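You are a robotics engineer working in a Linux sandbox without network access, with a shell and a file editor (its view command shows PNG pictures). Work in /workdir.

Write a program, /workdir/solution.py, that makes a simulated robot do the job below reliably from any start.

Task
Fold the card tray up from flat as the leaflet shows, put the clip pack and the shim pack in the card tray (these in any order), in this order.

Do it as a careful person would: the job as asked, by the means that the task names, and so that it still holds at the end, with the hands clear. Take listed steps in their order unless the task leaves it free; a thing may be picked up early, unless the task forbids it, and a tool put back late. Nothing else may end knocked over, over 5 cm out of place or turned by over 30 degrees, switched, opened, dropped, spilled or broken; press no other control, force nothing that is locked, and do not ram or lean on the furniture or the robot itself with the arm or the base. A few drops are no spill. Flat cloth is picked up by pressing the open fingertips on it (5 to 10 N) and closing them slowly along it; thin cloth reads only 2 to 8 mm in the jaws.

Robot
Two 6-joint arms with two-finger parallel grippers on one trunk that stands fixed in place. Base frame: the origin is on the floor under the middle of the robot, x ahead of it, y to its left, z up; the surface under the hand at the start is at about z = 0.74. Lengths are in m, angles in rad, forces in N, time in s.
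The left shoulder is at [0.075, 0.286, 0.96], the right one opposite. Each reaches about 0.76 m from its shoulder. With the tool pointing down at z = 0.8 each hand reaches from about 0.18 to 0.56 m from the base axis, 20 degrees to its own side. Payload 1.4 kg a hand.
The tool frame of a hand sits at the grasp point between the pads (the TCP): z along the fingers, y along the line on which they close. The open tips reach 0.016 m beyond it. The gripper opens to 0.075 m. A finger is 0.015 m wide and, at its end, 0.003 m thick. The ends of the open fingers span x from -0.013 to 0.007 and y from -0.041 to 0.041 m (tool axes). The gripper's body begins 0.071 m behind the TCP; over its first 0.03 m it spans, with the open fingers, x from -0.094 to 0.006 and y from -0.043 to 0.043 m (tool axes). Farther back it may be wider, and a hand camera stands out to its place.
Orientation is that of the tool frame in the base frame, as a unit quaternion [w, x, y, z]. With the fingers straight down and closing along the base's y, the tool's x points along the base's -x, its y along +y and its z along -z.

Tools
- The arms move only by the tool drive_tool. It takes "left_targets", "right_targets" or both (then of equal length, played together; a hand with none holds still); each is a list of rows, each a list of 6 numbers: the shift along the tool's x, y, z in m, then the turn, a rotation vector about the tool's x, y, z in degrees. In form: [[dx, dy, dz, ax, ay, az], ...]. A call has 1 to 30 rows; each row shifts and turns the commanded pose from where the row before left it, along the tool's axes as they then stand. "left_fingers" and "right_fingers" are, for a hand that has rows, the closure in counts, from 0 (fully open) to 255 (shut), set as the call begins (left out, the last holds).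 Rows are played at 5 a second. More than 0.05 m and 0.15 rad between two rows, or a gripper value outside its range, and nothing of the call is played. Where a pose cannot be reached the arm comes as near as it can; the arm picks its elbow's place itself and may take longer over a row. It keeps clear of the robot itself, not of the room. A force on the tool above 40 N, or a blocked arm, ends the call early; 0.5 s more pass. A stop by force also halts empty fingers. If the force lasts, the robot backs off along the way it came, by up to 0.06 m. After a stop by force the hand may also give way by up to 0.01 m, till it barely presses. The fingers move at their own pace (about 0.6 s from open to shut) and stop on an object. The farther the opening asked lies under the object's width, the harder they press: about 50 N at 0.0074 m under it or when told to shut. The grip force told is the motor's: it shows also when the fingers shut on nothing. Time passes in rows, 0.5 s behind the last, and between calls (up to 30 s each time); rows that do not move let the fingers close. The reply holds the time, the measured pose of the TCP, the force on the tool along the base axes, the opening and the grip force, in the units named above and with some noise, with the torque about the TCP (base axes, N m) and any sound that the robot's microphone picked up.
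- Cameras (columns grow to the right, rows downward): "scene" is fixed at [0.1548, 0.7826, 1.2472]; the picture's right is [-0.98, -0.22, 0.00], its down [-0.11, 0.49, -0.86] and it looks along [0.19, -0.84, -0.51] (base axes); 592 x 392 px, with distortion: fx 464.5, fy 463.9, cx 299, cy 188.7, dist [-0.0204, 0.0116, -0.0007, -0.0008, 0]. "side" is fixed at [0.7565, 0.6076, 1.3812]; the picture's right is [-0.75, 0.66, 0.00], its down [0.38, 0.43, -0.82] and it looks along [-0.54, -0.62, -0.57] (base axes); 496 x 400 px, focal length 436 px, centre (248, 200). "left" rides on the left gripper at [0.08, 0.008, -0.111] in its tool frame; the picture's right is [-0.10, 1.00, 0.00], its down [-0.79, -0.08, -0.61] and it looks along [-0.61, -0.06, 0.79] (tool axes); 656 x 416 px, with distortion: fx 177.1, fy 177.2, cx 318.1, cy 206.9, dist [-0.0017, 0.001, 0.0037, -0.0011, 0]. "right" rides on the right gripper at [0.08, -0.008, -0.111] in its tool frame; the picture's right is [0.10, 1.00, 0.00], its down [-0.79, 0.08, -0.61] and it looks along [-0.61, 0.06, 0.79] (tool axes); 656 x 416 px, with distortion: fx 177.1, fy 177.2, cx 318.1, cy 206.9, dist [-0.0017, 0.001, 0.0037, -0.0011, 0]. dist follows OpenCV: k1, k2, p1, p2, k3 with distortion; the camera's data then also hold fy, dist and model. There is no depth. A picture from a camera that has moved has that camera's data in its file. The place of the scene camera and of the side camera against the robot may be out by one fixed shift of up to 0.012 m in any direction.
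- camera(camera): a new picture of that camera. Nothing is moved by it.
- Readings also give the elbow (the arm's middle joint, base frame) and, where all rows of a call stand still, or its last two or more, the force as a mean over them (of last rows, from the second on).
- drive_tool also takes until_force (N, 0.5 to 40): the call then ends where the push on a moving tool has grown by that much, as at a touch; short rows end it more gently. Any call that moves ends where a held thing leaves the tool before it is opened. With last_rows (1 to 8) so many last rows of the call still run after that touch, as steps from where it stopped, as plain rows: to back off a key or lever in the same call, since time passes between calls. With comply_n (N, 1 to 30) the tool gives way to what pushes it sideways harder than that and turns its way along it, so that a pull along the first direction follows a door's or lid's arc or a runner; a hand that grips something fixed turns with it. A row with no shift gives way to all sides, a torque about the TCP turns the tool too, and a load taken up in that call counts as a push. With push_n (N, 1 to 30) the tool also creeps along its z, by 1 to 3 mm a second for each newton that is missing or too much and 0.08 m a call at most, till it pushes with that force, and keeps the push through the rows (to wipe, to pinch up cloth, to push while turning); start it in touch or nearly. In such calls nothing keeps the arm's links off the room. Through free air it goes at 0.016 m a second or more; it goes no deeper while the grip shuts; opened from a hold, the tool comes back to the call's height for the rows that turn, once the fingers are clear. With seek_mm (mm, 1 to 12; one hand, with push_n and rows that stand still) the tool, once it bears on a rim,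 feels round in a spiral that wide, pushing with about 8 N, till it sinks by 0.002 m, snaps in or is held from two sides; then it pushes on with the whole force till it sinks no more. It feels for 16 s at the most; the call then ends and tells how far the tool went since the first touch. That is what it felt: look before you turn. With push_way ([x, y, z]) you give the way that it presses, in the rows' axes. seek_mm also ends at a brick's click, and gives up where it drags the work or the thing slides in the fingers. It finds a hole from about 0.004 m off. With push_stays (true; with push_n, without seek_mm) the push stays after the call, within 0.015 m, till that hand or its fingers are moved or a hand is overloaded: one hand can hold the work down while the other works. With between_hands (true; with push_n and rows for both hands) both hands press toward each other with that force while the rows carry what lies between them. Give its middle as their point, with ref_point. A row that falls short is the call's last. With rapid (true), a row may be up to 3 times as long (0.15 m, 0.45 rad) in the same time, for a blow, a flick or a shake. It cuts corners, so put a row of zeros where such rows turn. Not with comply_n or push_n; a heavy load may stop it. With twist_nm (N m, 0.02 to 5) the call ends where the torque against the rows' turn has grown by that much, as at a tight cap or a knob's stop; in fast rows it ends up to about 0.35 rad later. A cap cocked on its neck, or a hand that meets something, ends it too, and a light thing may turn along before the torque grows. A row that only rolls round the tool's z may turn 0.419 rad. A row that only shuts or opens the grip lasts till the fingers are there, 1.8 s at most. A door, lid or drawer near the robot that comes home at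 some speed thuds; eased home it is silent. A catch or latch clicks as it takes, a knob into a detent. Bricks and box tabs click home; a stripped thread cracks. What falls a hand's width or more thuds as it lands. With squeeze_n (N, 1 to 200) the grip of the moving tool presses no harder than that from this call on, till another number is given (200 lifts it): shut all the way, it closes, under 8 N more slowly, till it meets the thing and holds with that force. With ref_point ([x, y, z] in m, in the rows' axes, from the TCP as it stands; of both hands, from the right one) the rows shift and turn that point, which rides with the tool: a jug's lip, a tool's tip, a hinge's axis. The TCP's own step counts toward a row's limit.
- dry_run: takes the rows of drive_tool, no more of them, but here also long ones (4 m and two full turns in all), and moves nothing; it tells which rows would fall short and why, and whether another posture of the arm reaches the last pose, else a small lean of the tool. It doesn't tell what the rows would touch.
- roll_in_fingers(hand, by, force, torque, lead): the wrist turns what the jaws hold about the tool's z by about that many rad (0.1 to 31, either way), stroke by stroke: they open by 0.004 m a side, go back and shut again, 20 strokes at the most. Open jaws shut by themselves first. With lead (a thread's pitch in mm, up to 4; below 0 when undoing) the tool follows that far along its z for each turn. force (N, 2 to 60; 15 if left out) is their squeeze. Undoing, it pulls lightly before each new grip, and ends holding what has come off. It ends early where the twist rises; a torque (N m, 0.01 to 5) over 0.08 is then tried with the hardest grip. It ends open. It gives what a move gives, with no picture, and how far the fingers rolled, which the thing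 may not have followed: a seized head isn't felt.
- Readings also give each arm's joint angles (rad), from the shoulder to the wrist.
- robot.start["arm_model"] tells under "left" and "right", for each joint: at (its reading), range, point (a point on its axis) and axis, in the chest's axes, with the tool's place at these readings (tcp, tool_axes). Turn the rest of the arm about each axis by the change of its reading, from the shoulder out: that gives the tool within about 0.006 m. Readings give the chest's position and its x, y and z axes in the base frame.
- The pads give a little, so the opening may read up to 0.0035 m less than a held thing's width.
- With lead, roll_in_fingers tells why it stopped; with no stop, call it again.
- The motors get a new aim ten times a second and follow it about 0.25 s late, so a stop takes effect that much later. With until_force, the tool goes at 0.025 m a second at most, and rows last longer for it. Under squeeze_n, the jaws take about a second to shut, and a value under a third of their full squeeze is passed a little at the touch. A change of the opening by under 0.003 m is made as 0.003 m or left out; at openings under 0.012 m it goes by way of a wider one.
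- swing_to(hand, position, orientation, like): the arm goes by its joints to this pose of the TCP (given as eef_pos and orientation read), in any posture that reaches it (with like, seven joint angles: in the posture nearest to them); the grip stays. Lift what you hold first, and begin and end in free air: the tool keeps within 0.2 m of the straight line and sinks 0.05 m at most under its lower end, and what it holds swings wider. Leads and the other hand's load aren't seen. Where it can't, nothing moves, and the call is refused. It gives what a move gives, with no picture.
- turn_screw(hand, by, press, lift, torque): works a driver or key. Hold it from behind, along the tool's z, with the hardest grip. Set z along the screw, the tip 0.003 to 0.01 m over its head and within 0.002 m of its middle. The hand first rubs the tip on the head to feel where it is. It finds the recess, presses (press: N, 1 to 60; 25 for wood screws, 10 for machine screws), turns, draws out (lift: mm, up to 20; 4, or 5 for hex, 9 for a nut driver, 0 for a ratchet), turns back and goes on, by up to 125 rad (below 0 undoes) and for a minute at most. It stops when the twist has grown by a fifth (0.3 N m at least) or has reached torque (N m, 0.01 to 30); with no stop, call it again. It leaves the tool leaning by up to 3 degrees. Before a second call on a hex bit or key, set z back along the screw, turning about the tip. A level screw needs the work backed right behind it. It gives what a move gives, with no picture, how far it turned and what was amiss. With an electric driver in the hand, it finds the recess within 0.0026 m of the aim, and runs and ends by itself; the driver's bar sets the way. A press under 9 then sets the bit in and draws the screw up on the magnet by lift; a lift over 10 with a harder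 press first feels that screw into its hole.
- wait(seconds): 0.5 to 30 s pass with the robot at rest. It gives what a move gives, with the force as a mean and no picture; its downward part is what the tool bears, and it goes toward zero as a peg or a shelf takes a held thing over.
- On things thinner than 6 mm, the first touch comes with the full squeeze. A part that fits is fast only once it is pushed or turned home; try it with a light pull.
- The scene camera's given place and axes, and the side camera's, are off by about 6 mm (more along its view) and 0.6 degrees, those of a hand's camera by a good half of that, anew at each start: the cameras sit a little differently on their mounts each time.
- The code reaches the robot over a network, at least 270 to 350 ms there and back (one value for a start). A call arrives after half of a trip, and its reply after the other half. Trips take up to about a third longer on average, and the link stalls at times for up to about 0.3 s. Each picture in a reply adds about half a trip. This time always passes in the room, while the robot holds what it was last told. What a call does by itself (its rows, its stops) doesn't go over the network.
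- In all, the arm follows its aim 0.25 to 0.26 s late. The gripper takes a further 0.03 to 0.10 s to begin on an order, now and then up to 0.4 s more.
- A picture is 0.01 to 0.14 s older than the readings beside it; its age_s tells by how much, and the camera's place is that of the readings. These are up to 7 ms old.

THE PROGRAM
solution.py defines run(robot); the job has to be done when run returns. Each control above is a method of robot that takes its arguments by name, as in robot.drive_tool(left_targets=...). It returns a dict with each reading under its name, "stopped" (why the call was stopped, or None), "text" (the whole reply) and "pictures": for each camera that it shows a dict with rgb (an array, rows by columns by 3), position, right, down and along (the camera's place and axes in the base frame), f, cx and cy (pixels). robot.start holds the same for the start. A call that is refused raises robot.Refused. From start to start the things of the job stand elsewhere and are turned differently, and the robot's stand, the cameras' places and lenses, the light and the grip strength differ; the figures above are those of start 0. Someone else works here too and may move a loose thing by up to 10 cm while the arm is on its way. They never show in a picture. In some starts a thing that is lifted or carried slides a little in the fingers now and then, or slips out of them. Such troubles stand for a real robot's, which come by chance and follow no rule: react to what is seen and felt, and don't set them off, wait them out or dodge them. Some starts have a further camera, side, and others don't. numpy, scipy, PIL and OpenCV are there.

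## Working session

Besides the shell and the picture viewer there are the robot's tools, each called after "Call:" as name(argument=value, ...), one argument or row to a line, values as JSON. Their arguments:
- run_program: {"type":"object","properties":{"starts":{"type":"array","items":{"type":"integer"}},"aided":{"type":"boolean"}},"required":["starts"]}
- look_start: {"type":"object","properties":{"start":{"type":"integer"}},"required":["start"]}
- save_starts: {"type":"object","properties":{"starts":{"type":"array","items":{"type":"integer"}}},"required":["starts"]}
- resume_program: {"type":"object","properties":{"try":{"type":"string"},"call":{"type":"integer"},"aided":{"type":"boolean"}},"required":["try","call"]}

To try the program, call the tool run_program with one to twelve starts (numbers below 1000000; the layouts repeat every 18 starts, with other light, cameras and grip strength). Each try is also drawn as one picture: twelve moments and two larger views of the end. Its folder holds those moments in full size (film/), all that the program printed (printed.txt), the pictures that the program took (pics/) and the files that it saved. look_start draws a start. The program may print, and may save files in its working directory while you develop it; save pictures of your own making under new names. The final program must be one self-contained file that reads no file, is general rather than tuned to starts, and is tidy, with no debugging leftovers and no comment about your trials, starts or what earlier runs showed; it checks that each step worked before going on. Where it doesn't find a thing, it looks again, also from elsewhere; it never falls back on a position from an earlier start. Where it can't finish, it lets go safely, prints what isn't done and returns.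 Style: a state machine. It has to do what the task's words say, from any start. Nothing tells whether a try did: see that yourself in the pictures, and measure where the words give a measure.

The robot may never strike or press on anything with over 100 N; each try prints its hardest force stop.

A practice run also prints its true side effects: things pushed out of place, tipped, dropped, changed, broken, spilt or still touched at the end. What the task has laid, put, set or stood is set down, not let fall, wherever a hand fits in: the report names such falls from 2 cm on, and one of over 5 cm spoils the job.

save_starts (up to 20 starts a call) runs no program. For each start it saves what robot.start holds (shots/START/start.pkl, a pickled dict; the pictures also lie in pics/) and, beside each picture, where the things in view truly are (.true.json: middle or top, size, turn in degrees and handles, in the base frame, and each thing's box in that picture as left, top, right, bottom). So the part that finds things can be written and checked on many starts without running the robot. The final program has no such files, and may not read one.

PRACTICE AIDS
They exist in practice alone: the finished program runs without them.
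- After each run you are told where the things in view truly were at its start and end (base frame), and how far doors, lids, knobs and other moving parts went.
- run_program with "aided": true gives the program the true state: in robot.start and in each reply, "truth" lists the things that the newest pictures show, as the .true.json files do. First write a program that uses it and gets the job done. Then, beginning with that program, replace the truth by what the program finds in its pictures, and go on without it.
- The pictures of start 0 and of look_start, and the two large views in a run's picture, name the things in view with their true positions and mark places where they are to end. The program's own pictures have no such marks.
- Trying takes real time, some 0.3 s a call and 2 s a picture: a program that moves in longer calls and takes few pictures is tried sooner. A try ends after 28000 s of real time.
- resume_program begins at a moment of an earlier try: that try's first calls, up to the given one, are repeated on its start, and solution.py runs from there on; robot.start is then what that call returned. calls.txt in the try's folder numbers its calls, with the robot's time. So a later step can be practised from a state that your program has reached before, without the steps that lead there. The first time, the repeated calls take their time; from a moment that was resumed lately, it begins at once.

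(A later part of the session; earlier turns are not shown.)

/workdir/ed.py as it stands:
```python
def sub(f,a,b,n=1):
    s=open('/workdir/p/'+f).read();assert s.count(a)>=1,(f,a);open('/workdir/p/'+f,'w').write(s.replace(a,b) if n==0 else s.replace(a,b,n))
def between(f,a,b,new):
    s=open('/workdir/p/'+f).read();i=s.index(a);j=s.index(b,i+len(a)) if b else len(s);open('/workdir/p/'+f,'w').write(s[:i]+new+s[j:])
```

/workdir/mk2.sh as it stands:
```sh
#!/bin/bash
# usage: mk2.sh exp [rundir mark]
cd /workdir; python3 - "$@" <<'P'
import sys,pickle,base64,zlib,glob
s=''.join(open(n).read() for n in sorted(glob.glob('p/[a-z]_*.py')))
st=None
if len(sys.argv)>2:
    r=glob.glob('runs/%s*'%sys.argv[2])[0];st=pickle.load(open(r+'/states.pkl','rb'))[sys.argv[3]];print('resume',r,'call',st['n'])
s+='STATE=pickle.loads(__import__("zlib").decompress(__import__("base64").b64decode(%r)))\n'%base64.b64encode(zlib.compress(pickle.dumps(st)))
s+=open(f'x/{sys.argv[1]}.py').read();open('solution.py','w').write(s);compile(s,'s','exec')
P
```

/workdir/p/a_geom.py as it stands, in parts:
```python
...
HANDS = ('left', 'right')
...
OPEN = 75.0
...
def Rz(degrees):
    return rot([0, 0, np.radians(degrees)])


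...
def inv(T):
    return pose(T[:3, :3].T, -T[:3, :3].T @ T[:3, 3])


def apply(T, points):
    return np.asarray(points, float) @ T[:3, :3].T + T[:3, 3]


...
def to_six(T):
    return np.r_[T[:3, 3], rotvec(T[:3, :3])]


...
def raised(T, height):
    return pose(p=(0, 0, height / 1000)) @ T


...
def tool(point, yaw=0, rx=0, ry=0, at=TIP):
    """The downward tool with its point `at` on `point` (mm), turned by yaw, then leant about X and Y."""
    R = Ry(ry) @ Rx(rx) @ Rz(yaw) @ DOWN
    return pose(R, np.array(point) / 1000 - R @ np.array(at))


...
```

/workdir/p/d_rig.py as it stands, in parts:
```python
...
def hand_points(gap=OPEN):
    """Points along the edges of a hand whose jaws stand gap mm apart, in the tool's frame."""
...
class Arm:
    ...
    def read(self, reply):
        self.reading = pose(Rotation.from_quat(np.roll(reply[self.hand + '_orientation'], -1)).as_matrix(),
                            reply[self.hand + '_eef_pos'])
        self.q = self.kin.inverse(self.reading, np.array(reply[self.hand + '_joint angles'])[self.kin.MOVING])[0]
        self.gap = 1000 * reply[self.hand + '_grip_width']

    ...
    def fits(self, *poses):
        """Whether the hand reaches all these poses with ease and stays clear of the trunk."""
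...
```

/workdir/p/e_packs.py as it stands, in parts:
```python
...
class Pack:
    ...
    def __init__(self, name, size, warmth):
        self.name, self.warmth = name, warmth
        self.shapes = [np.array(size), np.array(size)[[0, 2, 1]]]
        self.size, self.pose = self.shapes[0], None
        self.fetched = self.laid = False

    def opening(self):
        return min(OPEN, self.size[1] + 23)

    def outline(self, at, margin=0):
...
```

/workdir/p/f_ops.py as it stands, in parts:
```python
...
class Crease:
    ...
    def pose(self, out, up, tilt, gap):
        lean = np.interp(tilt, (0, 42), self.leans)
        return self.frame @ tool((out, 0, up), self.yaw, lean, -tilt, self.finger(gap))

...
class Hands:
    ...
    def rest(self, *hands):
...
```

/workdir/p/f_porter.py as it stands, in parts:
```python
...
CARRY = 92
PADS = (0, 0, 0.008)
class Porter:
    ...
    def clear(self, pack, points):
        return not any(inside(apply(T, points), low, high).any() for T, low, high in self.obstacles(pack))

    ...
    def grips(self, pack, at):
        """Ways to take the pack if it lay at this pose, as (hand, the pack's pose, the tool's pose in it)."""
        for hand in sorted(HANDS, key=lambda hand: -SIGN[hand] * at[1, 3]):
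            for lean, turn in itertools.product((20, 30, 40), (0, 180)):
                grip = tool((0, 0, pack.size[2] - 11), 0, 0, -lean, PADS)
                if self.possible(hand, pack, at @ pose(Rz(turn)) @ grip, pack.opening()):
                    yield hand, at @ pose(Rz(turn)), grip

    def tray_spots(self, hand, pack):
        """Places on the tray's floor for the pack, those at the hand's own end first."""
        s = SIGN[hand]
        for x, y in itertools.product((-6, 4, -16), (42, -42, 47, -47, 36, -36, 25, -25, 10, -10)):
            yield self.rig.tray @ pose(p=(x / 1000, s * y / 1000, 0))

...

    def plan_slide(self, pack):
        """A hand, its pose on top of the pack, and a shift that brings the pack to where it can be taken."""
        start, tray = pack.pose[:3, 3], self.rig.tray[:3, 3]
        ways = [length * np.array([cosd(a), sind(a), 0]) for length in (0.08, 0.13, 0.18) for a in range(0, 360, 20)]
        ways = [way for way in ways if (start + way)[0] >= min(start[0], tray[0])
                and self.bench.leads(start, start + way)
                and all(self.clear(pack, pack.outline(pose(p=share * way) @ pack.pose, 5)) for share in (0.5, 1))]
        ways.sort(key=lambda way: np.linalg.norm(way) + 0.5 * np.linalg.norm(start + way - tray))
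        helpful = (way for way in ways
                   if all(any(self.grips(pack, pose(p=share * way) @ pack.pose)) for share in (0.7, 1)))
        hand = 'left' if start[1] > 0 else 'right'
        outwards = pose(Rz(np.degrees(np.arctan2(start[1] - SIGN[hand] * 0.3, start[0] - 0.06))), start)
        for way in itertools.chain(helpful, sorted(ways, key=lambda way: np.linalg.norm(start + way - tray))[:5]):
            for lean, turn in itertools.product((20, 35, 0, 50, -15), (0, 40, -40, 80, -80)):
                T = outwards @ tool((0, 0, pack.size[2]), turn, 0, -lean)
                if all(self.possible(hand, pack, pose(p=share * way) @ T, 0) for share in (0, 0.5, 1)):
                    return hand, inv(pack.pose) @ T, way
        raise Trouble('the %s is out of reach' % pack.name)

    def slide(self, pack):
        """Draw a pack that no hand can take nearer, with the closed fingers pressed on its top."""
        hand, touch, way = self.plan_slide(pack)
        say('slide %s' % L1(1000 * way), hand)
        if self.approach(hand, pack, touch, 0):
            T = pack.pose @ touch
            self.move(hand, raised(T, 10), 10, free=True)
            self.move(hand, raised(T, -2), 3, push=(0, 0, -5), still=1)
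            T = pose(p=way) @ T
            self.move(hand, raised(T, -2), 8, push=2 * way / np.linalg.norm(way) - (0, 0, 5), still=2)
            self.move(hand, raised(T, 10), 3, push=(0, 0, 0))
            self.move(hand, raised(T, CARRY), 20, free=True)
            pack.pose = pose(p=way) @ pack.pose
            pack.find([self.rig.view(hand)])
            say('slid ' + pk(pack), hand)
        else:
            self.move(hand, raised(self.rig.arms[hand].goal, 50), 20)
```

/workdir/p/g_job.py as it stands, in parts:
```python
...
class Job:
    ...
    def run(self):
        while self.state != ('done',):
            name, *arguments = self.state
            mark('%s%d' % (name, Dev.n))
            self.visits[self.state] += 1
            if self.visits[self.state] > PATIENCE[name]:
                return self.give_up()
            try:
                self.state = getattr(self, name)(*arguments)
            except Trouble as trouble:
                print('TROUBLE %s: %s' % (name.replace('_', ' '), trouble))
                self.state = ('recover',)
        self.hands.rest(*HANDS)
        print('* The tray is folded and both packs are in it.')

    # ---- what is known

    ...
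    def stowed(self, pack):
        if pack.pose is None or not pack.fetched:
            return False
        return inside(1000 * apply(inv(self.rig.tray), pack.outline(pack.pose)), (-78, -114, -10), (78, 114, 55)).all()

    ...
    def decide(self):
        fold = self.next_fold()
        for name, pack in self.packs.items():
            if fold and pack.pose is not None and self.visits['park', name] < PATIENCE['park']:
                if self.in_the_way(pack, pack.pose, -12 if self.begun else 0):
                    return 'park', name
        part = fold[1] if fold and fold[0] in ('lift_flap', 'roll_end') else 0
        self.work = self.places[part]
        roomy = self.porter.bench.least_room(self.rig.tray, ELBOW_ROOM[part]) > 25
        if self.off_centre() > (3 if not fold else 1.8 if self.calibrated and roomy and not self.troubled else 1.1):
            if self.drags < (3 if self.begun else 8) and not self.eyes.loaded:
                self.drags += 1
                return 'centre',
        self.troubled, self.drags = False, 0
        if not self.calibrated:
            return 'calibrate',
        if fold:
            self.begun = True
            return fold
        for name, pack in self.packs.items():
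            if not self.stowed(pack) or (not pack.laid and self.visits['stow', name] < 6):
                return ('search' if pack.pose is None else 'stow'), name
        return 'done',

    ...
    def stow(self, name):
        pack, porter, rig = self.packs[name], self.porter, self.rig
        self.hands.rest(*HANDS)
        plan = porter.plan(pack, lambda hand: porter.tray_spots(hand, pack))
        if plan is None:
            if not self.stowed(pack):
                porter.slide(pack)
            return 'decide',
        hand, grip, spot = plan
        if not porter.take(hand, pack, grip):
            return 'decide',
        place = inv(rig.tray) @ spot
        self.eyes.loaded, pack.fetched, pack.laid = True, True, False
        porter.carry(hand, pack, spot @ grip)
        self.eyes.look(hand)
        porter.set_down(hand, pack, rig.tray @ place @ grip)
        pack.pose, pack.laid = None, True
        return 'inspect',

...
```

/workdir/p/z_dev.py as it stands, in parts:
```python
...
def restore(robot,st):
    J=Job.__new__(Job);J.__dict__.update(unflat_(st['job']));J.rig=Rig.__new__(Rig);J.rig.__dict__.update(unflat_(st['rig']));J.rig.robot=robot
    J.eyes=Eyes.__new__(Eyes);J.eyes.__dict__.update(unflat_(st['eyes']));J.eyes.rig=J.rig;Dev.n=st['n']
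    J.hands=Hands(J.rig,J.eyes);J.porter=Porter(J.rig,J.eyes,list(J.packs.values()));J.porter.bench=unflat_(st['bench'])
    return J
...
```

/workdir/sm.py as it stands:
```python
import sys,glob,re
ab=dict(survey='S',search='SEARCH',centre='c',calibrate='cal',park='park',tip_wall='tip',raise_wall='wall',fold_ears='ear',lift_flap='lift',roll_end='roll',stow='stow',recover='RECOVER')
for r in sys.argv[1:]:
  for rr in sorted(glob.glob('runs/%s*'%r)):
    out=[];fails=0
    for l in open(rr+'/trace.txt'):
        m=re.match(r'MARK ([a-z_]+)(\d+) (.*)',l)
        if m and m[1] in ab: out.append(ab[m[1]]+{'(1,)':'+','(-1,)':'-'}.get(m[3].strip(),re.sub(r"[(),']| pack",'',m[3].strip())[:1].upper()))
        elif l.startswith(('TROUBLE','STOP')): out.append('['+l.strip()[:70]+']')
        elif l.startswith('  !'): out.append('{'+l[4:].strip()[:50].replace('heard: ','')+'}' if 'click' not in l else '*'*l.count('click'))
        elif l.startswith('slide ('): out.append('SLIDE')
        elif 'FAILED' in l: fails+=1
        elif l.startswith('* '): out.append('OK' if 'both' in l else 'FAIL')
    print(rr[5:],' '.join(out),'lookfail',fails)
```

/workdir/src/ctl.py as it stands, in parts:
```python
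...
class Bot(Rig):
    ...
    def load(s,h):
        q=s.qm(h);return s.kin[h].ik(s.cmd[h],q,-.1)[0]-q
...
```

```bash
cd /workdir && cat > /tmp/t2.py <<'P'
import os,sys;os.chdir('/workdir');sys.path.insert(0,'.')
exec(''.join(open(n).read() for n in sorted(__import__('glob').glob('p/[a-z]_*.py'))))
import glob
st=pickle.load(open(glob.glob('runs/083*')[0]+'/states.pkl','rb'))['end'];J=restore(None,st);p=J.packs['shim pack'];P=J.porter
print=__builtins__.print
print(p.size,p.misfit,(to_six(inv(J.rig.tray)@p.pose)*[1000,1000,1000,57,57,57]).round(),J.stowed(p))
for hand in HANDS:
  for lean,turn in itertools.product((0,20,30,40),(0,180)):
    T=p.pose@pose(Rz(turn))@tool((0,0,p.size[2]-11),0,0,-lean,PADS);pts=np.vstack([apply(raised(T,h),hand_points(p.opening())) for h in (0,30)])
    print(hand,lean,turn,P.clear(p,pts),J.rig.arms[hand].fits(raised(T,CARRY),T),end=' ; ')
print(len(list(P.grips(p,p.pose))))
P
python3 /tmp/t2.py
```

```text
[75 22 55] 21.481146845022767 [ -6. -78.  -3.   0.   0.  -7.] True
left 0 0 False True ; left 0 180 False False ; left 20 0 False True ; left 20 180 False False ; left 30 0 False True ; left 30 180 False False ; left 40 0 False True ; left 40 180 False False ; right 0 0 False True ; right 0 180 False False ; right 20 0 False True ; right 20 180 False False ; right 30 0 False True ; right 30 180 False False ; right 40 0 False True ; right 40 180 False False ; 0
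```

```bash
cd /workdir && python3 - <<'P'
from ed import *
sub('f_porter.py',"def plan_slide(self, pack):","def plan_slide(self, pack, lengths):")
sub('f_porter.py',"for length in (0.08, 0.13, 0.18) for a","for length in lengths for a")
sub('f_porter.py',"def slide(self, pack):","def slide(self, pack, lengths):")
sub('f_porter.py',"Draw a pack that no hand can take nearer, with","Draw a pack that no hand can take to a better place, with")
sub('f_porter.py',"self.plan_slide(pack)","self.plan_slide(pack, lengths)")
sub('g_job.py',"""            if not self.stowed(pack):
                porter.slide(pack)
            return 'decide',
""","""            porter.slide(pack, (0.03, 0.05) if self.stowed(pack) else (0.08, 0.13, 0.18))
            return 'decide',
""")
P
./mk2.sh laid 082_start62 inspect774
```

```text
resume runs/082_start62 call 774
```

Call:
resume_program(
  try="082_start62",
  call=774,
  aided=true,
)

```text
start 62: the program ran to its end; ended at 1809 s after 55 calls; force stops 0; side effects: ct shims was dropped, not set down; shim pack was let fall 6 cm into its place; picture: runs/084_start62/film.png
truly, at the start (base frame, m): card tray middle [0.414, 0.068, 0.741], turned -117.0 degrees; clip pack middle [0.532, 0.338, 0.753], turned -13.0 degrees; card tray inside top [0.417, 0.066, 0.743], turned -117.0 degrees; shim pack middle [0.445, -0.287, 0.751], turned 75.0 degrees; card tray right front ear middle [0.267, -0.008, 0.741], turned to 0.0 degrees (shut 90.0, open 0.0); card tray right wall top middle [0.335, -0.088, 0.741], turned to 0.0 degrees (shut 90.0, open 0.0); card tray right inner wall middle [0.319, -0.118, 0.741], turned to 0.0 degrees (shut 90.0, open 0.0); card tray right outer wall middle [0.35, -0.057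, 0.741], turned to 0.0 degrees (shut 90.0, open 0.0); card tray right back ear middle [0.439, -0.096, 0.741], turned to 0.0 degrees (shut 90.0, open 0.0); card tray front wall middle [0.326, 0.113, 0.741], turned to 0.0 degrees (shut 90.0, open 0.0); card tray back wall middle [0.501, 0.023, 0.741], turned to 0.0 degrees (shut 90.0, open 0.0); card tray left front ear middle [0.389, 0.232, 0.741], turned to 0.0 degrees (shut 90.0, open 0.0); card tray left outer wall middle [0.477, 0.193, 0.741], turned to 0.0 degrees (shut 90.0, open 0.0); card tray left inner wall middle [0.509, 0.254, 0.741], turned to 0.0 degrees (shut 90.0, open 0.0); card tray left back ear middle [0.561, 0.144, 0.741], turned to 0.0 degrees (shut 90.0, open 0.0); card tray left wall top middle [0.493, 0.224, 0.741], turned to 0.0 degrees (shut 90.0, open 0.0)
truly, at the end (base frame, m): card tray middle [0.398, 0.051, 0.741], turned -93.0 degrees; clip pack middle [0.39, 0.094, 0.756], turned -92.0 degrees; card tray inside top [0.402, 0.05, 0.743], turned -93.0 degrees; shim pack middle [0.394, 0.004, 0.754], turned -104.0 degrees; card tray left wall top middle [0.403, 0.156, 0.805], turned to 78.6 degrees (shut 90.0, open 0.0); card tray left outer wall middle [0.403, 0.159, 0.773], turned to 89.7 degrees (shut 90.0, open 0.0); card tray left inner wall middle [0.403, 0.152, 0.775], turned to 100.6 degrees (shut 90.0, open 0.0); card tray right wall top middle [0.394, -0.055, 0.805], turned to 82.2 degrees (shut 90.0, open 0.0); card tray front wall middle [0.332, 0.053, 0.773], turned to 90.6 degrees (shut 90.0, open 0.0); card tray right outer wall middle [0.394, -0.058, 0.773], turned to 89.6 degrees (shut 90.0, open 0.0); card tray right inner wall middle [0.394, -0.051, 0.774], turned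 to 97.1 degrees (shut 90.0, open 0.0); card tray back wall middle [0.465, 0.048, 0.773], turned to 90.4 degrees (shut 90.0, open 0.0)
truly, parts that move: card tray right front ear turns from 90 (shut) to 0 (open) degrees: 0 at the start, 0 to 89.6 on the way, 89.6 at the end; card tray right wall top turns from 90 (shut) to 0 (open) degrees: 0 at the start, 0 to 82.2 on the way, 82.2 at the end; card tray right inner wall turns from 90 (shut) to 0 (open) degrees: 0 at the start, 0 to 97.1 on the way, 97.1 at the end; card tray right outer wall turns from 90 (shut) to 0 (open) degrees: 0 at the start, 0 to 89.6 on the way, 89.6 at the end; card tray right back ear turns from 90 (shut) to 0 (open) degrees: 0 at the start, 0 to 89.6 on the way, 89.6 at the end; card tray front wall turns from 90 (shut) to 0 (open) degrees: 0 at the start, 0 to 90.6 on the way, 90.6 at the end; card tray back wall turns from 90 (shut) to 0 (open) degrees: 0 at the start, 0 to 90.4 on the way, 90.4 at the end; card tray left front ear turns from 90 (shut) to 0 (open) degrees: 0 at the start, 0 to 0 on the way, 0 at the end
* The tray is folded and both packs are in it.
```

```bash
cd /workdir && python3 sm.py 084; grep -E '^(slid|see|low|open|grip)' runs/084*/trace.txt | sed 's/ |.*//' | cut -c1-110
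```

```text
084_start62 stowS SLIDE stowS stowS SLIDE stowS SLIDE stowS SLIDE OK lookfail 0
slide (5 30 0) 785 r p(-64 -360 158) e(1 -3 1) F(3 -0 1) w74.5
see shim pack m38 (390 -4 740 -20) T(392 -21 743 -49 90) 787 r p(-7 -78 143) e(-1 -1 -1) F(-3 -3 -1) w0.0
see shim pack m29 (392 -6 740 -19) T(392 -21 743 -49 90) 789 r p(6 -61 96) e(0 -1 -0) F(-4 -4 0) w0.0
slid (390 12 740 -14) T(398 7 743 -14 180) 796 r p(12 -29 144) e(-1 2 -1) F(-1 -1 -2) w0.0
see shim pack m24 (407 4 739 -94) T(398 7 743 -14 180) 799 l p(7 -47 94) e(-4 -2 -1) F(-3 3 1) w74.9
slide (-15 26 0) 801 l p(-82 242 156) e(1 -0 -1) F(-4 -0 -2) w74.9
see shim pack m20 (387 4 741 -13) T(398 7 743 -14 180) 803 l p(26 -50 113) e(2 0 4) F(-4 4 -0) w0.0
slide (5 30 0) 805 l p(-84 241 158) e(-1 -2 1) F(4 -1 1) w0.0
see shim pack m20 (388 3 741 -13) T(398 7 743 -14 180) 807 l p(2 -53 113) e(-1 -2 2) F(-5 4 0) w0.0
see shim pack m22 (390 2 742 -14) T(398 7 743 -14 180) 809 l p(2 -54 64) e(-2 -2 -1) F(0 1 2) w0.0
slid (401 33 741 -12) T(411 36 743 -12 180) 816 l p(14 -21 111) e(4 3 -1) F(0 0 -1) w0.0
slide (-15 -26 0) 817 l p(-85 238 155) e(-3 -4 -2) F(5 0 0) w0.0
see shim pack m21 (400 32 741 -12) T(411 36 743 -12 180) 819 l p(18 -24 112) e(2 -2 -0) F(-5 3 0) w0.0
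see shim pack m24 (402 30 742 -12) T(411 36 743 -12 180) 821 l p(17 -24 62) e(1 -1 -2) F(1 0 2) w0.0
slid (386 1 741 -13) T(394 4 743 -14 180) 828 l p(0 -54 109) e(-3 -2 -4) F(-0 0 -3) w0.0
```

```bash
cd /workdir && python3 - <<'P'
from ed import *
sub('e_packs.py',"""        self.fetched = self.laid = False

    def opening(self):
        return min(OPEN, self.size[1] + 23)
""","""        self.fetched = self.laid = self.boxed_in = False

    def opening(self):
        \"\"\"How wide the jaws stand as they come down over the pack.\"\"\"
        return self.size[1] + 12 if self.boxed_in else OPEN
""")
sub('g_job.py',"""        self.hands.rest(*HANDS)
        plan = porter.plan(pack, lambda hand: porter.tray_spots(hand, pack))
""","""        self.hands.rest(*HANDS)
        pack.boxed_in = self.stowed(pack)
        plan = porter.plan(pack, lambda hand: porter.tray_spots(hand, pack))
""")
sub('g_job.py',"(0.03, 0.05) if self.stowed(pack) else","(0.03, 0.05) if pack.boxed_in else")
sub('g_job.py',"self.visits['stow', name] < 6","self.visits['stow', name] < 8")
P
./mk2.sh laid 082_start62 inspect774
```

```text
resume runs/082_start62 call 774
```

Call:
resume_program(
  try="082_start62",
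  call=774,
  aided=true,
)

```text
start 62: the program ran to its end; ended at 1894 s after 98 calls; force stops 0; side effects: ct shims was dropped, not set down; shim pack was let fall 5 cm into its place; picture: runs/085_start62/film.png
truly, at the start (base frame, m): card tray middle [0.414, 0.068, 0.741], turned -117.0 degrees; clip pack middle [0.532, 0.338, 0.753], turned -13.0 degrees; card tray inside top [0.417, 0.066, 0.743], turned -117.0 degrees; shim pack middle [0.445, -0.287, 0.751], turned 75.0 degrees; card tray right front ear middle [0.267, -0.008, 0.741], turned to 0.0 degrees (shut 90.0, open 0.0); card tray right wall top middle [0.335, -0.088, 0.741], turned to 0.0 degrees (shut 90.0, open 0.0); card tray right inner wall middle [0.319, -0.118, 0.741], turned to 0.0 degrees (shut 90.0, open 0.0); card tray right outer wall middle [0.35, -0.057, 0.741], turned to 0.0 degrees (shut 90.0, open 0.0); card tray right back ear middle [0.439, -0.096, 0.741], turned to 0.0 degrees (shut 90.0, open 0.0); card tray front wall middle [0.326, 0.113, 0.741], turned to 0.0 degrees (shut 90.0, open 0.0); card tray back wall middle [0.501, 0.023, 0.741], turned to 0.0 degrees (shut 90.0, open 0.0); card tray left front ear middle [0.389, 0.232, 0.741], turned to 0.0 degrees (shut 90.0, open 0.0); card tray left outer wall middle [0.477, 0.193, 0.741], turned to 0.0 degrees (shut 90.0, open 0.0); card tray left inner wall middle [0.509, 0.254, 0.741], turned to 0.0 degrees (shut 90.0, open 0.0); card tray left back ear middle [0.561, 0.144, 0.741], turned to 0.0 degrees (shut 90.0, open 0.0); card tray left wall top middle [0.493, 0.224, 0.741], turned to 0.0 degrees (shut 90.0, open 0.0)
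truly, at the end (base frame, m): card tray middle [0.409, 0.079, 0.741], turned -91.0 degrees; clip pack middle [0.4, 0.121, 0.756], turned -90.0 degrees; card tray inside top [0.413, 0.079, 0.743], turned -91.0 degrees; shim pack middle [0.387, 0.038, 0.754], turned -89.0 degrees; card tray left wall top middle [0.41, 0.184, 0.805], turned to 78.6 degrees (shut 90.0, open 0.0); card tray left outer wall middle [0.41, 0.187, 0.773], turned to 89.7 degrees (shut 90.0, open 0.0); card tray left inner wall middle [0.41, 0.18, 0.775], turned to 100.6 degrees (shut 90.0, open 0.0); card tray front wall middle [0.343, 0.079, 0.773], turned to 90.6 degrees (shut 90.0, open 0.0); card tray back wall middle [0.475, 0.078, 0.773], turned to 90.4 degrees (shut 90.0, open 0.0); card tray right wall top middle [0.408, -0.027, 0.805], turned to 82.2 degrees (shut 90.0, open 0.0); card tray right outer wall middle [0.408, -0.03, 0.773], turned to 89.6 degrees (shut 90.0, open 0.0); card tray right inner wall middle [0.408, -0.023, 0.774], turned to 97.1 degrees (shut 90.0, open 0.0); card tray right back ear middle [0.444, -0.027, 0.771], turned to 89.6 degrees (shut 90.0, open 0.0)
truly, parts that move: card tray right front ear turns from 90 (shut) to 0 (open) degrees: 0 at the start, 0 to 89.6 on the way, 89.6 at the end; card tray right wall top turns from 90 (shut) to 0 (open) degrees: 0 at the start, 0 to 82.2 on the way, 82.2 at the end; card tray right inner wall turns from 90 (shut) to 0 (open) degrees: 0 at the start, 0 to 97.1 on the way, 97.1 at the end; card tray right outer wall turns from 90 (shut) to 0 (open) degrees: 0 at the start, 0 to 89.6 on the way, 89.6 at the end; card tray right back ear turns from 90 (shut) to 0 (open) degrees: 0 at the start, 0 to 89.6 on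 the way, 89.6 at the end; card tray front wall turns from 90 (shut) to 0 (open) degrees: 0 at the start, 0 to 90.6 on the way, 90.6 at the end; card tray back wall turns from 90 (shut) to 0 (open) degrees: 0 at the start, 0 to 90.4 on the way, 90.4 at the end; card tray left front ear turns from 90 (shut) to 0 (open) degrees: 0 at the start, 0 to 0 on the way, 0 at the end
* The tray is folded and both packs are in it.
```

```bash
cd /workdir && python3 sm.py 085; grep -E '^(low|open|grip)' runs/085*/trace.txt | sed 's/ |.*//' | cut -c1-110
```

```text
085_start62 stowS SLIDE stowS stowS SLIDE stowS SLIDE stowS SLIDE stowS SLIDE stowS OK lookfail 0
grip (404 34 743 -14) T(407 33 743 -12 180) 851 l p(23 -22 6) e(1 -0 2) F(2 -2 5) w54.9
low (404 34 743 -14) T(387 39 749 1 179) 857 l p(-5 -39 13) e(-2 3 -5) F(-0 -1 -0) w54.9
open (404 34 743 -14) T(387 38 743 1 180) 860 l p(-4 -41 6) e(-1 1 -0) F(-0 -1 0) w67.9
```

```bash
cd /workdir; ls; wc -l p/*.py; cat mk2.sh; cat p/z_dev.py
```

```text
__pycache__
an1.py
an2.py
an3.py
an4.py
an5.py
an6.py
an7.py
an8.py
an9.py
cov.py
dr.py
dr2.py
ds1.py
dump.py
e1.py
ed.py
est1.py
est2.py
est3.py
feas.py
fp1.py
fp2.py
jumps.py
lib.py
lv.py
mk.sh
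mk2.sh
mont.py
p
p_bak077
pics
reach2.py
rect0.py
rect1.py
res1.py
res2.pkl
runs
scan1.py
shots
sim.py
sim2.py
simp.py
sm.py
solution.py
src
start0
summ.py
tb1.py
tb2.py
tb3.py
tm.npy
top.py
tp1.py
tp2.py
tr.sh
trace.txt
txt.py
v
x
  172 p/a_geom.py
   78 p/b_tray.py
  170 p/c_vis.py
  305 p/d_rig.py
  165 p/e_eyes.py
  126 p/e_packs.py
  344 p/f_ops.py
  189 p/f_porter.py
  316 p/g_job.py
   89 p/z_dev.py
 1954 total
#!/bin/bash
# usage: mk2.sh exp [rundir mark]
cd /workdir; python3 - "$@" <<'P'
import sys,pickle,base64,zlib,glob
s=''.join(open(n).read() for n in sorted(glob.glob('p/[a-z]_*.py')))
st=None
if len(sys.argv)>2:
    r=glob.glob('runs/%s*'%sys.argv[2])[0];st=pickle.load(open(r+'/states.pkl','rb'))[sys.argv[3]];print('resume',r,'call',st['n'])
s+='STATE=pickle.loads(__import__("zlib").decompress(__import__("base64").b64decode(%r)))\n'%base64.b64encode(zlib.compress(pickle.dumps(st)))
s+=open(f'x/{sys.argv[1]}.py').read();open('solution.py','w').write(s);compile(s,'s','exec')
P

# ================================================================ development harness
import pickle, copy, time
np.set_printoptions(precision=4, suppress=True, linewidth=200)
class Dev:
    n=0;log=[];states={};truth=None;last={};J=None;V=1;r=None
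    @staticmethod
    def things(): return {t['name']:t for t in Dev.truth or []}
    @staticmethod
    def angles():
        sh={'right':'R','left':'L','front':'f','back':'b','ear':'E','outer':'O','inner':'I','wall':'','top':'T'}
        return ' '.join(sorted(''.join(sh[w] for w in n.split()[2:])+'=%.0f'%t['now'] for n,t in Dev.things().items() if 'now' in t and abs(t['now'])>1.4))
    @staticmethod
    def off():
        t=Dev.things().get('card tray');T=Dev.J.rig.tray
        return '' if not t else 'tray(%.0f %.0f %.0f)%s off(%.0f %.0f %.0f)'%(*np.array(t['centre'][:2])*1000,wrap(t['yaw']+90),' TILT%d'%t['tilt'] if t['tilt'] else '',*(T[:2,3]-t['centre'][:2])*1000,wrap(yaw_of(T)-t['yaw']-90))
L1=lambda v:'('+' '.join('%.0f'%x for x in v)+')'
class Proxy:
    def __init__(s,robot): s.robot=robot;s.start=robot.start;s.Refused=robot.Refused;Dev.truth=robot.start.get('truth');Dev.r=robot.start
    def __getattr__(s,k):
        def f(**a):
            r=getattr(s.robot,k)(**a);Dev.n+=1;Dev.truth=r.get('truth') or Dev.truth
            if Dev.J is not None and Dev.J.work is not None: Dev.A.update(true_angles(Dev.truth,Dev.J.rig.tray))
            if k!='camera':
                Dev.r=r;Dev.log.append(dict(kind=k,n=Dev.n,a={i:v for i,v in a.items() if 'targets' not in i},r={i:v for i,v in r.items() if i!='pictures'}))
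                if r['stopped'] and (Dev.V>1 or 'held thing' not in r['stopped']): print('STOP',Dev.n,r['stopped'][:110])
                for l in r['text'].split('\n'):
                    if not l.startswith(('t:','left_','right_','chest','stops so')) and 'joints allow' not in l and l.strip() and not (r['stopped'] and r['stopped'] in l): print('  !',Dev.n,l[:200])
            else: Dev.log.append(dict(kind='cam',n=Dev.n,name=a['camera'],c=r['pictures'][a['camera']],truth=r.get('truth')))
            return r
        return f
def say(tag,*hs,v=1):
    if Dev.V<v: return
    g=Dev.J.rig;R=g.tray[:3,:3].T
    print(tag,Dev.n,*['%s p%s e%s F%s w%.1f'%(h[0],L1(1000*apply(g.here(h),TIP)),L1(1000*(apply(g.here(h),TIP)-apply(g.aimed(h),TIP))),L1(R@np.array(Dev.r[h+'_ft_force'])),g.arms[h].gap) for h in hs],'|',Dev.angles(),Dev.off())
def flat_(o):
    if isinstance(o,dict) and type(o) is dict: return {k:flat_(v) for k,v in o.items()}
    if isinstance(o,(list,tuple)): return type(o)(flat_(v) for v in o)
    if isinstance(o,(Pack,Bench,Arm,Kinematics)): return {'__c':type(o).__name__,'d':flat_(o.__dict__)}
    return copy.deepcopy(o)
def unflat_(o):
    if type(o) is dict and '__c' in o:
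        C=globals()[o['__c']];x=C.__new__(C);x.__dict__.update(unflat_(o['d']));return x
    if type(o) is dict: return {k:unflat_(v) for k,v in o.items()}
    if isinstance(o,(list,tuple)): return type(o)(unflat_(v) for v in o)
    return o
def mark(name):
    J=Dev.J;d=lambda o,*ex:flat_({k:v for k,v in o.__dict__.items() if k not in ex})
    if name.startswith('decide'): return
    Dev.states[name]=dict(n=Dev.n,job=d(J,'rig','eyes','hands','porter'),rig=d(J.rig,'robot'),eyes=d(J.eyes,'rig'),bench=flat_(J.porter.bench))
    if Dev.V>0: print('MARK',name,J.state[1:])
def restore(robot,st):
    J=Job.__new__(Job);J.__dict__.update(unflat_(st['job']));J.rig=Rig.__new__(Rig);J.rig.__dict__.update(unflat_(st['rig']));J.rig.robot=robot
    J.eyes=Eyes.__new__(Eyes);J.eyes.__dict__.update(unflat_(st['eyes']));J.eyes.rig=J.rig;Dev.n=st['n']
    J.hands=Hands(J.rig,J.eyes);J.porter=Porter(J.rig,J.eyes,list(J.packs.values()));J.porter.bench=unflat_(st['bench'])
    return J
_look=Eyes.look
def _l(s,hand,view=None):
    b=s.rig.here(hand);T0=s.rig.tray;view=view or s.rig.view(hand);cam=view.pose;a0=dict(s.angles);s.area=1;v=_look(s,hand,view);e=[e for e in Dev.log if e['kind']=='cam' and e['c'] is view.lens][-1]
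    e.update(before=inv(cam)@T0,after=inv(s.rig.camera_pose(hand))@s.rig.tray,seen=view.tray if v else None,tray=s.rig.tray,angles0=a0,angles=dict(s.angles),gap=s.rig.arms[hand].gap,loaded=s.loaded)
    if Dev.V>0: print('look',hand[0],e['n'],'ok' if v else 'FAILED','q%.2f a%.2f s%.0f'%(s.quality,s.area,getattr(s.rig,'surprise',0)),'tip',L1(1000*(apply(s.rig.here(hand),TIP)-apply(b,TIP))),Dev.off())
    return v
Eyes.look=_l
def fmt(A): return 'W %.0f %.0f E %.0f %.0f %.0f %.0f L %.0f %.0f %.0f R %.0f %.0f %.0f'%tuple(A.get(k,np.nan)+.01 for k in FOLDS)
def report(J,views):
    Dev.A.update(true_angles(Dev.truth,J.rig.tray));Dev.log.append(dict(kind='inspect',n=Dev.n,views=[e['n'] for e in Dev.log if e['kind']=='cam' and any(e['c'] is v.lens for v in views)],A=dict(Dev.A),M=dict(J.eyes.angles)))
    print('M',Dev.n,fmt(J.eyes.angles),*(['<- T',fmt(Dev.A)] if Dev.truth else []),Dev.off())
def pk(p):
    t=Dev.things().get(p.name);s='' if p.pose is None else L1([*p.pose[:3,3]*1000,yaw_of(p.pose)])
    return s+('' if not t else ' T'+L1([*np.array(t['centre'][:2])*1000,t['foot_top_z'][0]*1000,wrap(t['yaw']-90),t['tilt']]))
Dev.A={}
def true_angles(truth,tray):
    A={};T={t['name']:t for t in truth or []}
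    for n,t in T.items():
        if 'now' not in t: continue
        x,y,_=apply(inv(tray),t['pivot']);side=1 if x>0 else -1;end=1 if y>0 else -1
        A[('ear',side,end) if 'ear' in n else ('outer',end) if 'outer' in n else ('inner',end) if 'inner' in n else ('top',end) if 'top' in n else ('wall',side)]=t['now']
    return A
def print(*a,_p=print,**k):
    with open('trace.txt','a') as f: _p(*a,file=f)
    if Dev.loud or str(a[0]).startswith(('*','TROUBLE','STOP')): _p(*a,**k)
Dev.loud=True
def run(robot):
    Dev.loud=False
    Dev.J=None;Dev.log=[];Dev.states={};Dev.n=0;Dev.A={};robot=Proxy(robot);t0=time.process_time();Dev.J=J=restore(robot,STATE) if STATE else Job(robot)
    try: job(J)
    except Trouble as e: print('TROUBLE',e)
    finally:
        mark('end');print('cpu %.0f'%(time.process_time()-t0));pickle.dump(Dev.states,open('states.pkl','wb'));pickle.dump(dict(log=Dev.log,blank=J.eyes.blank),open('log.pkl','wb'))
```

```bash
cd /workdir; cat p/g_job.py
```

```text
# ---------------------------------------------------------------- the job

# Poses (x, y, z, yaw, lean) of the left hand, mirrored for the right one.
SURVEY_POSES = ((330, 170, 935, 0, 0), (400, 200, 920, -25, 0), (380, 330, 925, -50, 20), (300, 330, 935, 35, 0))
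SEARCH_POSES = ((440, 220, 900, -50, 0), (400, 350, 900, 20, 0), (250, 450, 940, 70, 0))
# Room that the blank and the hands need round the tray, as boxes of (lowest X, highest X, half length).
WORK_ROOM = ((-145, 145, 185), (-85, 85, 255), (-35, 55, 310))
# Points round the tray that have to lie over free bench top, for the work on its walls (0) and on either end.
ELBOW_ROOM = {0: [(x, end * y, 0) for end in (1, -1) for x, y in ((-35, 70), (70, 290))],
              **{end: [(-10, end * 265, 0), (40, end * 385, 0)] for end in (1, -1)}}
EAR_SQUARE = 68
PATIENCE = dict(survey=8, search=6, inspect=90, decide=120, recover=14, centre=30, calibrate=3, park=5,
                tip_wall=9, raise_wall=6, fold_ears=5, lift_flap=7, roll_end=5, stow=10)


class Job:
    """The state machine. A state is a method's name and its arguments; the method gives the next state."""

    def __init__(self, robot):
        self.rig = Rig(robot)
        self.eyes = Eyes(self.rig)
        self.hands = Hands(self.rig, self.eyes)
        self.packs = {pack.name: pack for pack in the_packs()}
        self.porter = Porter(self.rig, self.eyes, list(self.packs.values()))
        self.fixed_cameras = [name for name in robot.start['pictures'] if name not in HANDS]
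        self.visits = collections.Counter()
        self.places, self.work, self.drags = {}, None, 0
        self.calibrated = self.begun = self.troubled = False
        self.clicks_due, self.tipped = {}, {1: False, -1: False}
        self.state = ('survey',)

    def run(self):
        while self.state != ('done',):
            name, *arguments = self.state
            mark('%s%d' % (name, Dev.n))
            self.visits[self.state] += 1
            if self.visits[self.state] > PATIENCE[name]:
                return self.give_up()
            try:
                self.state = getattr(self, name)(*arguments)
            except Trouble as trouble:
                print('TROUBLE %s: %s' % (name.replace('_', ' '), trouble))
                self.state = ('recover',)
        self.hands.rest(*HANDS)
        print('* The tray is folded and both packs are in it.')

    # ---- what is known

    def clicked(self, end):
        return self.rig.clicks >= self.clicks_due.get(end, np.inf)

    def locked(self, end):
        """Whether an end stands upright by itself after its tabs clicked, or after it was pressed home three times."""
        return self.eyes.angles['outer', end] > 78 and (self.clicked(end) or self.visits['roll_end', end] > 2)

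    def curl(self, end):
        return self.eyes.angles['top', end] + self.eyes.angles['inner', end]

    def take_as_locked(self, end):
        angles = self.eyes.angles
        angles.update(zip([(part, end) for part in FLAP], LOCKED))
        for side in (NEAR, FAR):
            angles['ear', side, end] = 90
            angles['wall', side] = min(angles['wall', side], 90)

    def stowed(self, pack):
        if pack.pose is None or not pack.fetched:
            return False
        return inside(1000 * apply(inv(self.rig.tray), pack.outline(pack.pose)), (-78, -114, -10), (78, 114, 55)).all()

    def in_the_way(self, pack, at, margin):
        points = 1000 * np.vstack([apply(inv(place), pack.outline(at, margin)) for place in self.places.values()])
        return any(inside(points, (low, -half, -50), (high, half, 90)).any() for low, high, half in WORK_ROOM)

    def off_centre(self):
        """How far the tray is from the working place; under 1 is as near as dragging brings it."""
        x, y, _, _, _, yaw = to_six(inv(self.work) @ self.rig.tray)
        return max(abs(x) / 0.012, abs(y) / 0.02, abs(yaw) / 0.07)

    def wall_slack(self, side):
        """Whether a long wall whose ears are still flat leans out too far; less is asked of it with every try."""
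        angles = self.eyes.angles
        last = side == FAR or angles['wall', FAR] < 18
        least = max(65, 86 - 7 * self.visits['raise_wall', side]) if last else 65
        return angles['wall', side] < least and max(angles['ear', side, end] for end in (1, -1)) < 25

    def ears_bar(self, end):
        """Whether an ear stands out far enough to bar the flap's way, or the flap has twice failed to rise."""
        angles, tries = self.eyes.angles, self.visits['fold_ears', end]
        ear, flat = min(angles['ear', side, end] for side in (NEAR, FAR)), angles['outer', end] < 13
        if flat and tries < 3:
            return ear < EAR_SQUARE or self.visits['lift_flap', end] >= 2 * tries
        return ear < 52 and angles['outer', end] < 35 and self.curl(end) < 45

    def next_fold(self):
        angles = self.eyes.angles
        for side in (NEAR, FAR):
            if angles['wall', side] < 18:
                return 'tip_wall', side
            if self.wall_slack(side):
                return 'raise_wall', side
        for end in (1, -1):
            if self.ears_bar(end):
                return 'fold_ears', end
        for end in (1, -1):
            if not self.locked(end):
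                return ('lift_flap' if angles['outer', end] < 13 else 'roll_end'), end
        return None

    # ---- states that look

    def look_about(self, poses):
        """Pictures of both hand cameras from these poses and of the fixed ones, searched for the tray."""
        rig, views, seen = self.rig, [], False
        for x, y, z, yaw, lean in poses:
            rig.move({hand: tool((x, s * y, z), -s * yaw, 0, -lean) for hand, s in SIGN.items()}, 40, 0.13, gap=OPEN,
                     frame=BASE, free=True)
            views = views or [rig.view(name) for name in self.fixed_cameras]
            views += [rig.view(hand) for hand in HANDS]
            if seen or not self.eyes.flat() or self.eyes.find(views):
                seen |= any([self.eyes.look(hand, view) for hand, view in zip(HANDS, views[-2:])])
        for pack in self.packs.values():
            pack.find(views)
            say('%s m%.0f %s' % (pack.name, pack.misfit, pk(pack)))
        return views[len(self.fixed_cameras):], seen

    def survey(self):
        self.rig.loosen(0.05)
        views, seen = self.look_about(SURVEY_POSES if self.visits['survey',] % 2 else SEARCH_POSES)
        if not seen:
            return 'survey',
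        if self.work is None:
            x, y, _ = self.rig.tray[:3, 3]
            self.porter.bench = bench = Bench(views, self.rig.tray)
            wish = flat_pose(np.clip(x - 0.07, 0.39, 0.41), np.clip(y, -0.02, 0.06), 0)
            self.work = bench.best_pose(wish, ELBOW_ROOM[0])
            self.places = {part: bench.best_pose(self.work, points, 15) for part, points in ELBOW_ROOM.items()}
        return ('inspect' if self.begun else 'decide'),

    def search(self, name):
        self.look_about(SEARCH_POSES if self.visits['search', name] % 2 else SURVEY_POSES)
        return 'decide',

    def inspect(self):
        """See where the tray is, how far it is folded and where the packs are."""
        rig, views, good = self.rig, [], []
        rig.loosen()
        for hand in sorted(HANDS, key=lambda hand: np.allclose(rig.arms[hand].goal, REST[hand])):
            s = SIGN[hand]
            self.hands.rest(OTHER[hand])
            for T, gap in ((tool((-15, s * 60, 100), 0, -s * 8), 0), (tool((0, s * 95, 110), -s * 90, -s * 5), OPEN)):
                rig.move({hand: T}, 35, 0.13, gap=gap, frame=self.work, free=True)
                views.append(rig.view(hand))
                if self.eyes.look(hand, views[-1]):
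                    good.append(views[-1])
        if len(good) < 2:
            return 'survey',
        if self.begun:
            self.eyes.measure(good)
        report(self, good)
        for end in filter(self.locked, (1, -1)):
            self.take_as_locked(end)
        for pack in self.packs.values():
            pack.find(views)
        return 'decide',

    def decide(self):
        fold = self.next_fold()
        for name, pack in self.packs.items():
            if fold and pack.pose is not None and self.visits['park', name] < PATIENCE['park']:
                if self.in_the_way(pack, pack.pose, -12 if self.begun else 0):
                    return 'park', name
        part = fold[1] if fold and fold[0] in ('lift_flap', 'roll_end') else 0
        self.work = self.places[part]
        roomy = self.porter.bench.least_room(self.rig.tray, ELBOW_ROOM[part]) > 25
        if self.off_centre() > (3 if not fold else 1.8 if self.calibrated and roomy and not self.troubled else 1.1):
            if self.drags < (3 if self.begun else 8) and not self.eyes.loaded:
                self.drags += 1
                return 'centre',
        self.troubled, self.drags = False, 0
        if not self.calibrated:
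            return 'calibrate',
        if fold:
            self.begun = True
            return fold
        for name, pack in self.packs.items():
            if not self.stowed(pack) or (not pack.laid and self.visits['stow', name] < 8):
                return ('search' if pack.pose is None else 'stow'), name
        return 'done',

    # ---- states that get ready

    def centre(self):
        self.hands.rest(*HANDS)
        self.hands.drag(self.work)
        self.hands.rest(*HANDS)
        return ('inspect' if self.begun else 'decide'),

    def calibrate(self):
        self.hands.rest(*HANDS)
        for hand in HANDS:
            self.hands.calibrate(hand)
        self.calibrated = True
        return 'inspect',

    def park(self, name):
        pack, porter = self.packs[name], self.porter
        self.hands.rest(*HANDS)
        plan = porter.plan(pack, lambda hand: porter.bench_spots(
            hand, pack, lambda spot: not self.in_the_way(pack, spot, 18)))
        if plan and porter.take(plan[0], pack, plan[1]):
            hand, grip, spot = plan
            spot[2, 3] = pack.pose[2, 3]
            porter.carry(hand, pack, spot @ grip)
            porter.set_down(hand, pack, spot @ grip)
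            pack.pose = spot
            pack.find([self.rig.view(hand)])
        self.hands.rest(*HANDS)
        return 'decide',

    # ---- states that fold

    def wall_hand(self, side):
        """The hand that reaches the far wall best, or keeps farthest from the trunk at the near one."""
        lead = self.work[1, 3] if side == FAR else self.work[1, 3] - 0.012 * yaw_of(self.rig.tray)
        return 'left' if lead >= 0 else 'right'

    def tip_wall(self, side):
        hand, flat = self.wall_hand(side), self.eyes.angles['wall', side] < 4
        self.hands.rest(OTHER[hand])
        self.hands.pinch_wall(hand, side, (12, 22) if flat else (14, 28, 42))
        self.eyes.angles['wall', side] = 8 if flat else 28
        return 'inspect',

    def raise_wall(self, side):
        hand = self.wall_hand(side)
        with self.hands.holding(OTHER[hand], *((14, 56, -10, -3) if side == NEAR else (-25, 56, -17, 3))):
            self.hands.raise_wall(hand, side, self.eyes.angles['wall', side], 150)
        self.eyes.angles['wall', side] = 80
        return 'inspect',

    def fold_ears(self, end):
        hand, angles = HAND_AT[end], self.eyes.angles
        with self.hands.holding(OTHER[hand], -5, 45):
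            for side in [side for side in (FAR, NEAR) if angles['ear', side, end] < EAR_SQUARE] or (FAR, NEAR):
                self.hands.fold_ear(hand, side)
                angles['ear', side, end] = 76
        return 'inspect',

    def lift_flap(self, end):
        hand, angles = HAND_AT[end], self.eyes.angles
        with self.hands.holding(OTHER[hand], -15, 60):
            if not self.tipped[end] and self.curl(end) < 18:
                self.tipped[end] = any(self.hands.pinch_flap(hand) for _ in range(2))
            if self.tipped[end] or self.curl(end) >= 18:
                self.hands.raise_flap(hand, 104 if self.curl(end) < 25 else 92)
                self.tipped[end] = False
                angles.update({('outer', end): 22, ('inner', end): max(9, angles['inner', end])})
        return 'inspect',

    def roll_end(self, end):
        hand = HAND_AT[end]
        self.hands.rest(hand)
        self.hands.hold(OTHER[hand], -15, 60)
        again = end in self.clicks_due
        held = min((FAR, NEAR), key=lambda side: self.eyes.angles['wall', side]) if again else FAR
        if not again or self.clicked(end):
            self.clicks_due[end] = self.rig.clicks + 2
        self.hands.roll_end(hand, self.curl(end) > 60, held, self.clicks_due[end])
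        self.take_as_locked(end)
        self.hands.rest(hand)
        return 'inspect',

    # ---- states that fill the tray

    def stow(self, name):
        pack, porter, rig = self.packs[name], self.porter, self.rig
        self.hands.rest(*HANDS)
        pack.boxed_in = self.stowed(pack)
        plan = porter.plan(pack, lambda hand: porter.tray_spots(hand, pack))
        if plan is None:
            porter.slide(pack, (0.03, 0.05) if pack.boxed_in else (0.08, 0.13, 0.18))
            return 'decide',
        hand, grip, spot = plan
        if not porter.take(hand, pack, grip):
            return 'decide',
        place = inv(rig.tray) @ spot
        self.eyes.loaded, pack.fetched, pack.laid = True, True, False
        porter.carry(hand, pack, spot @ grip)
        self.eyes.look(hand)
        porter.set_down(hand, pack, rig.tray @ place @ grip)
        pack.pose, pack.laid = None, True
        return 'inspect',

    # ---- states for trouble

    def let_go(self):
        self.porter.put_back()
        for hand in sorted(HANDS, key=lambda hand: -self.rig.arms[hand].now()[2, 3]):
            with contextlib.suppress(Trouble):
                self.hands.withdraw(hand)

    def recover(self):
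        self.let_go()
        self.troubled = True
        return ('inspect' if self.calibrated else 'survey'),

    def give_up(self):
        self.let_go()
        open_points = ['the tray is not folded'] if self.work is None or self.next_fold() else []
        open_points += ['the %s is not in the tray' % name for name, pack in self.packs.items() if not self.stowed(pack)]
        print('* Not done: %s.' % '; '.join(open_points or ['the result could not be checked']))


def run(robot):
    Job(robot).run()
```

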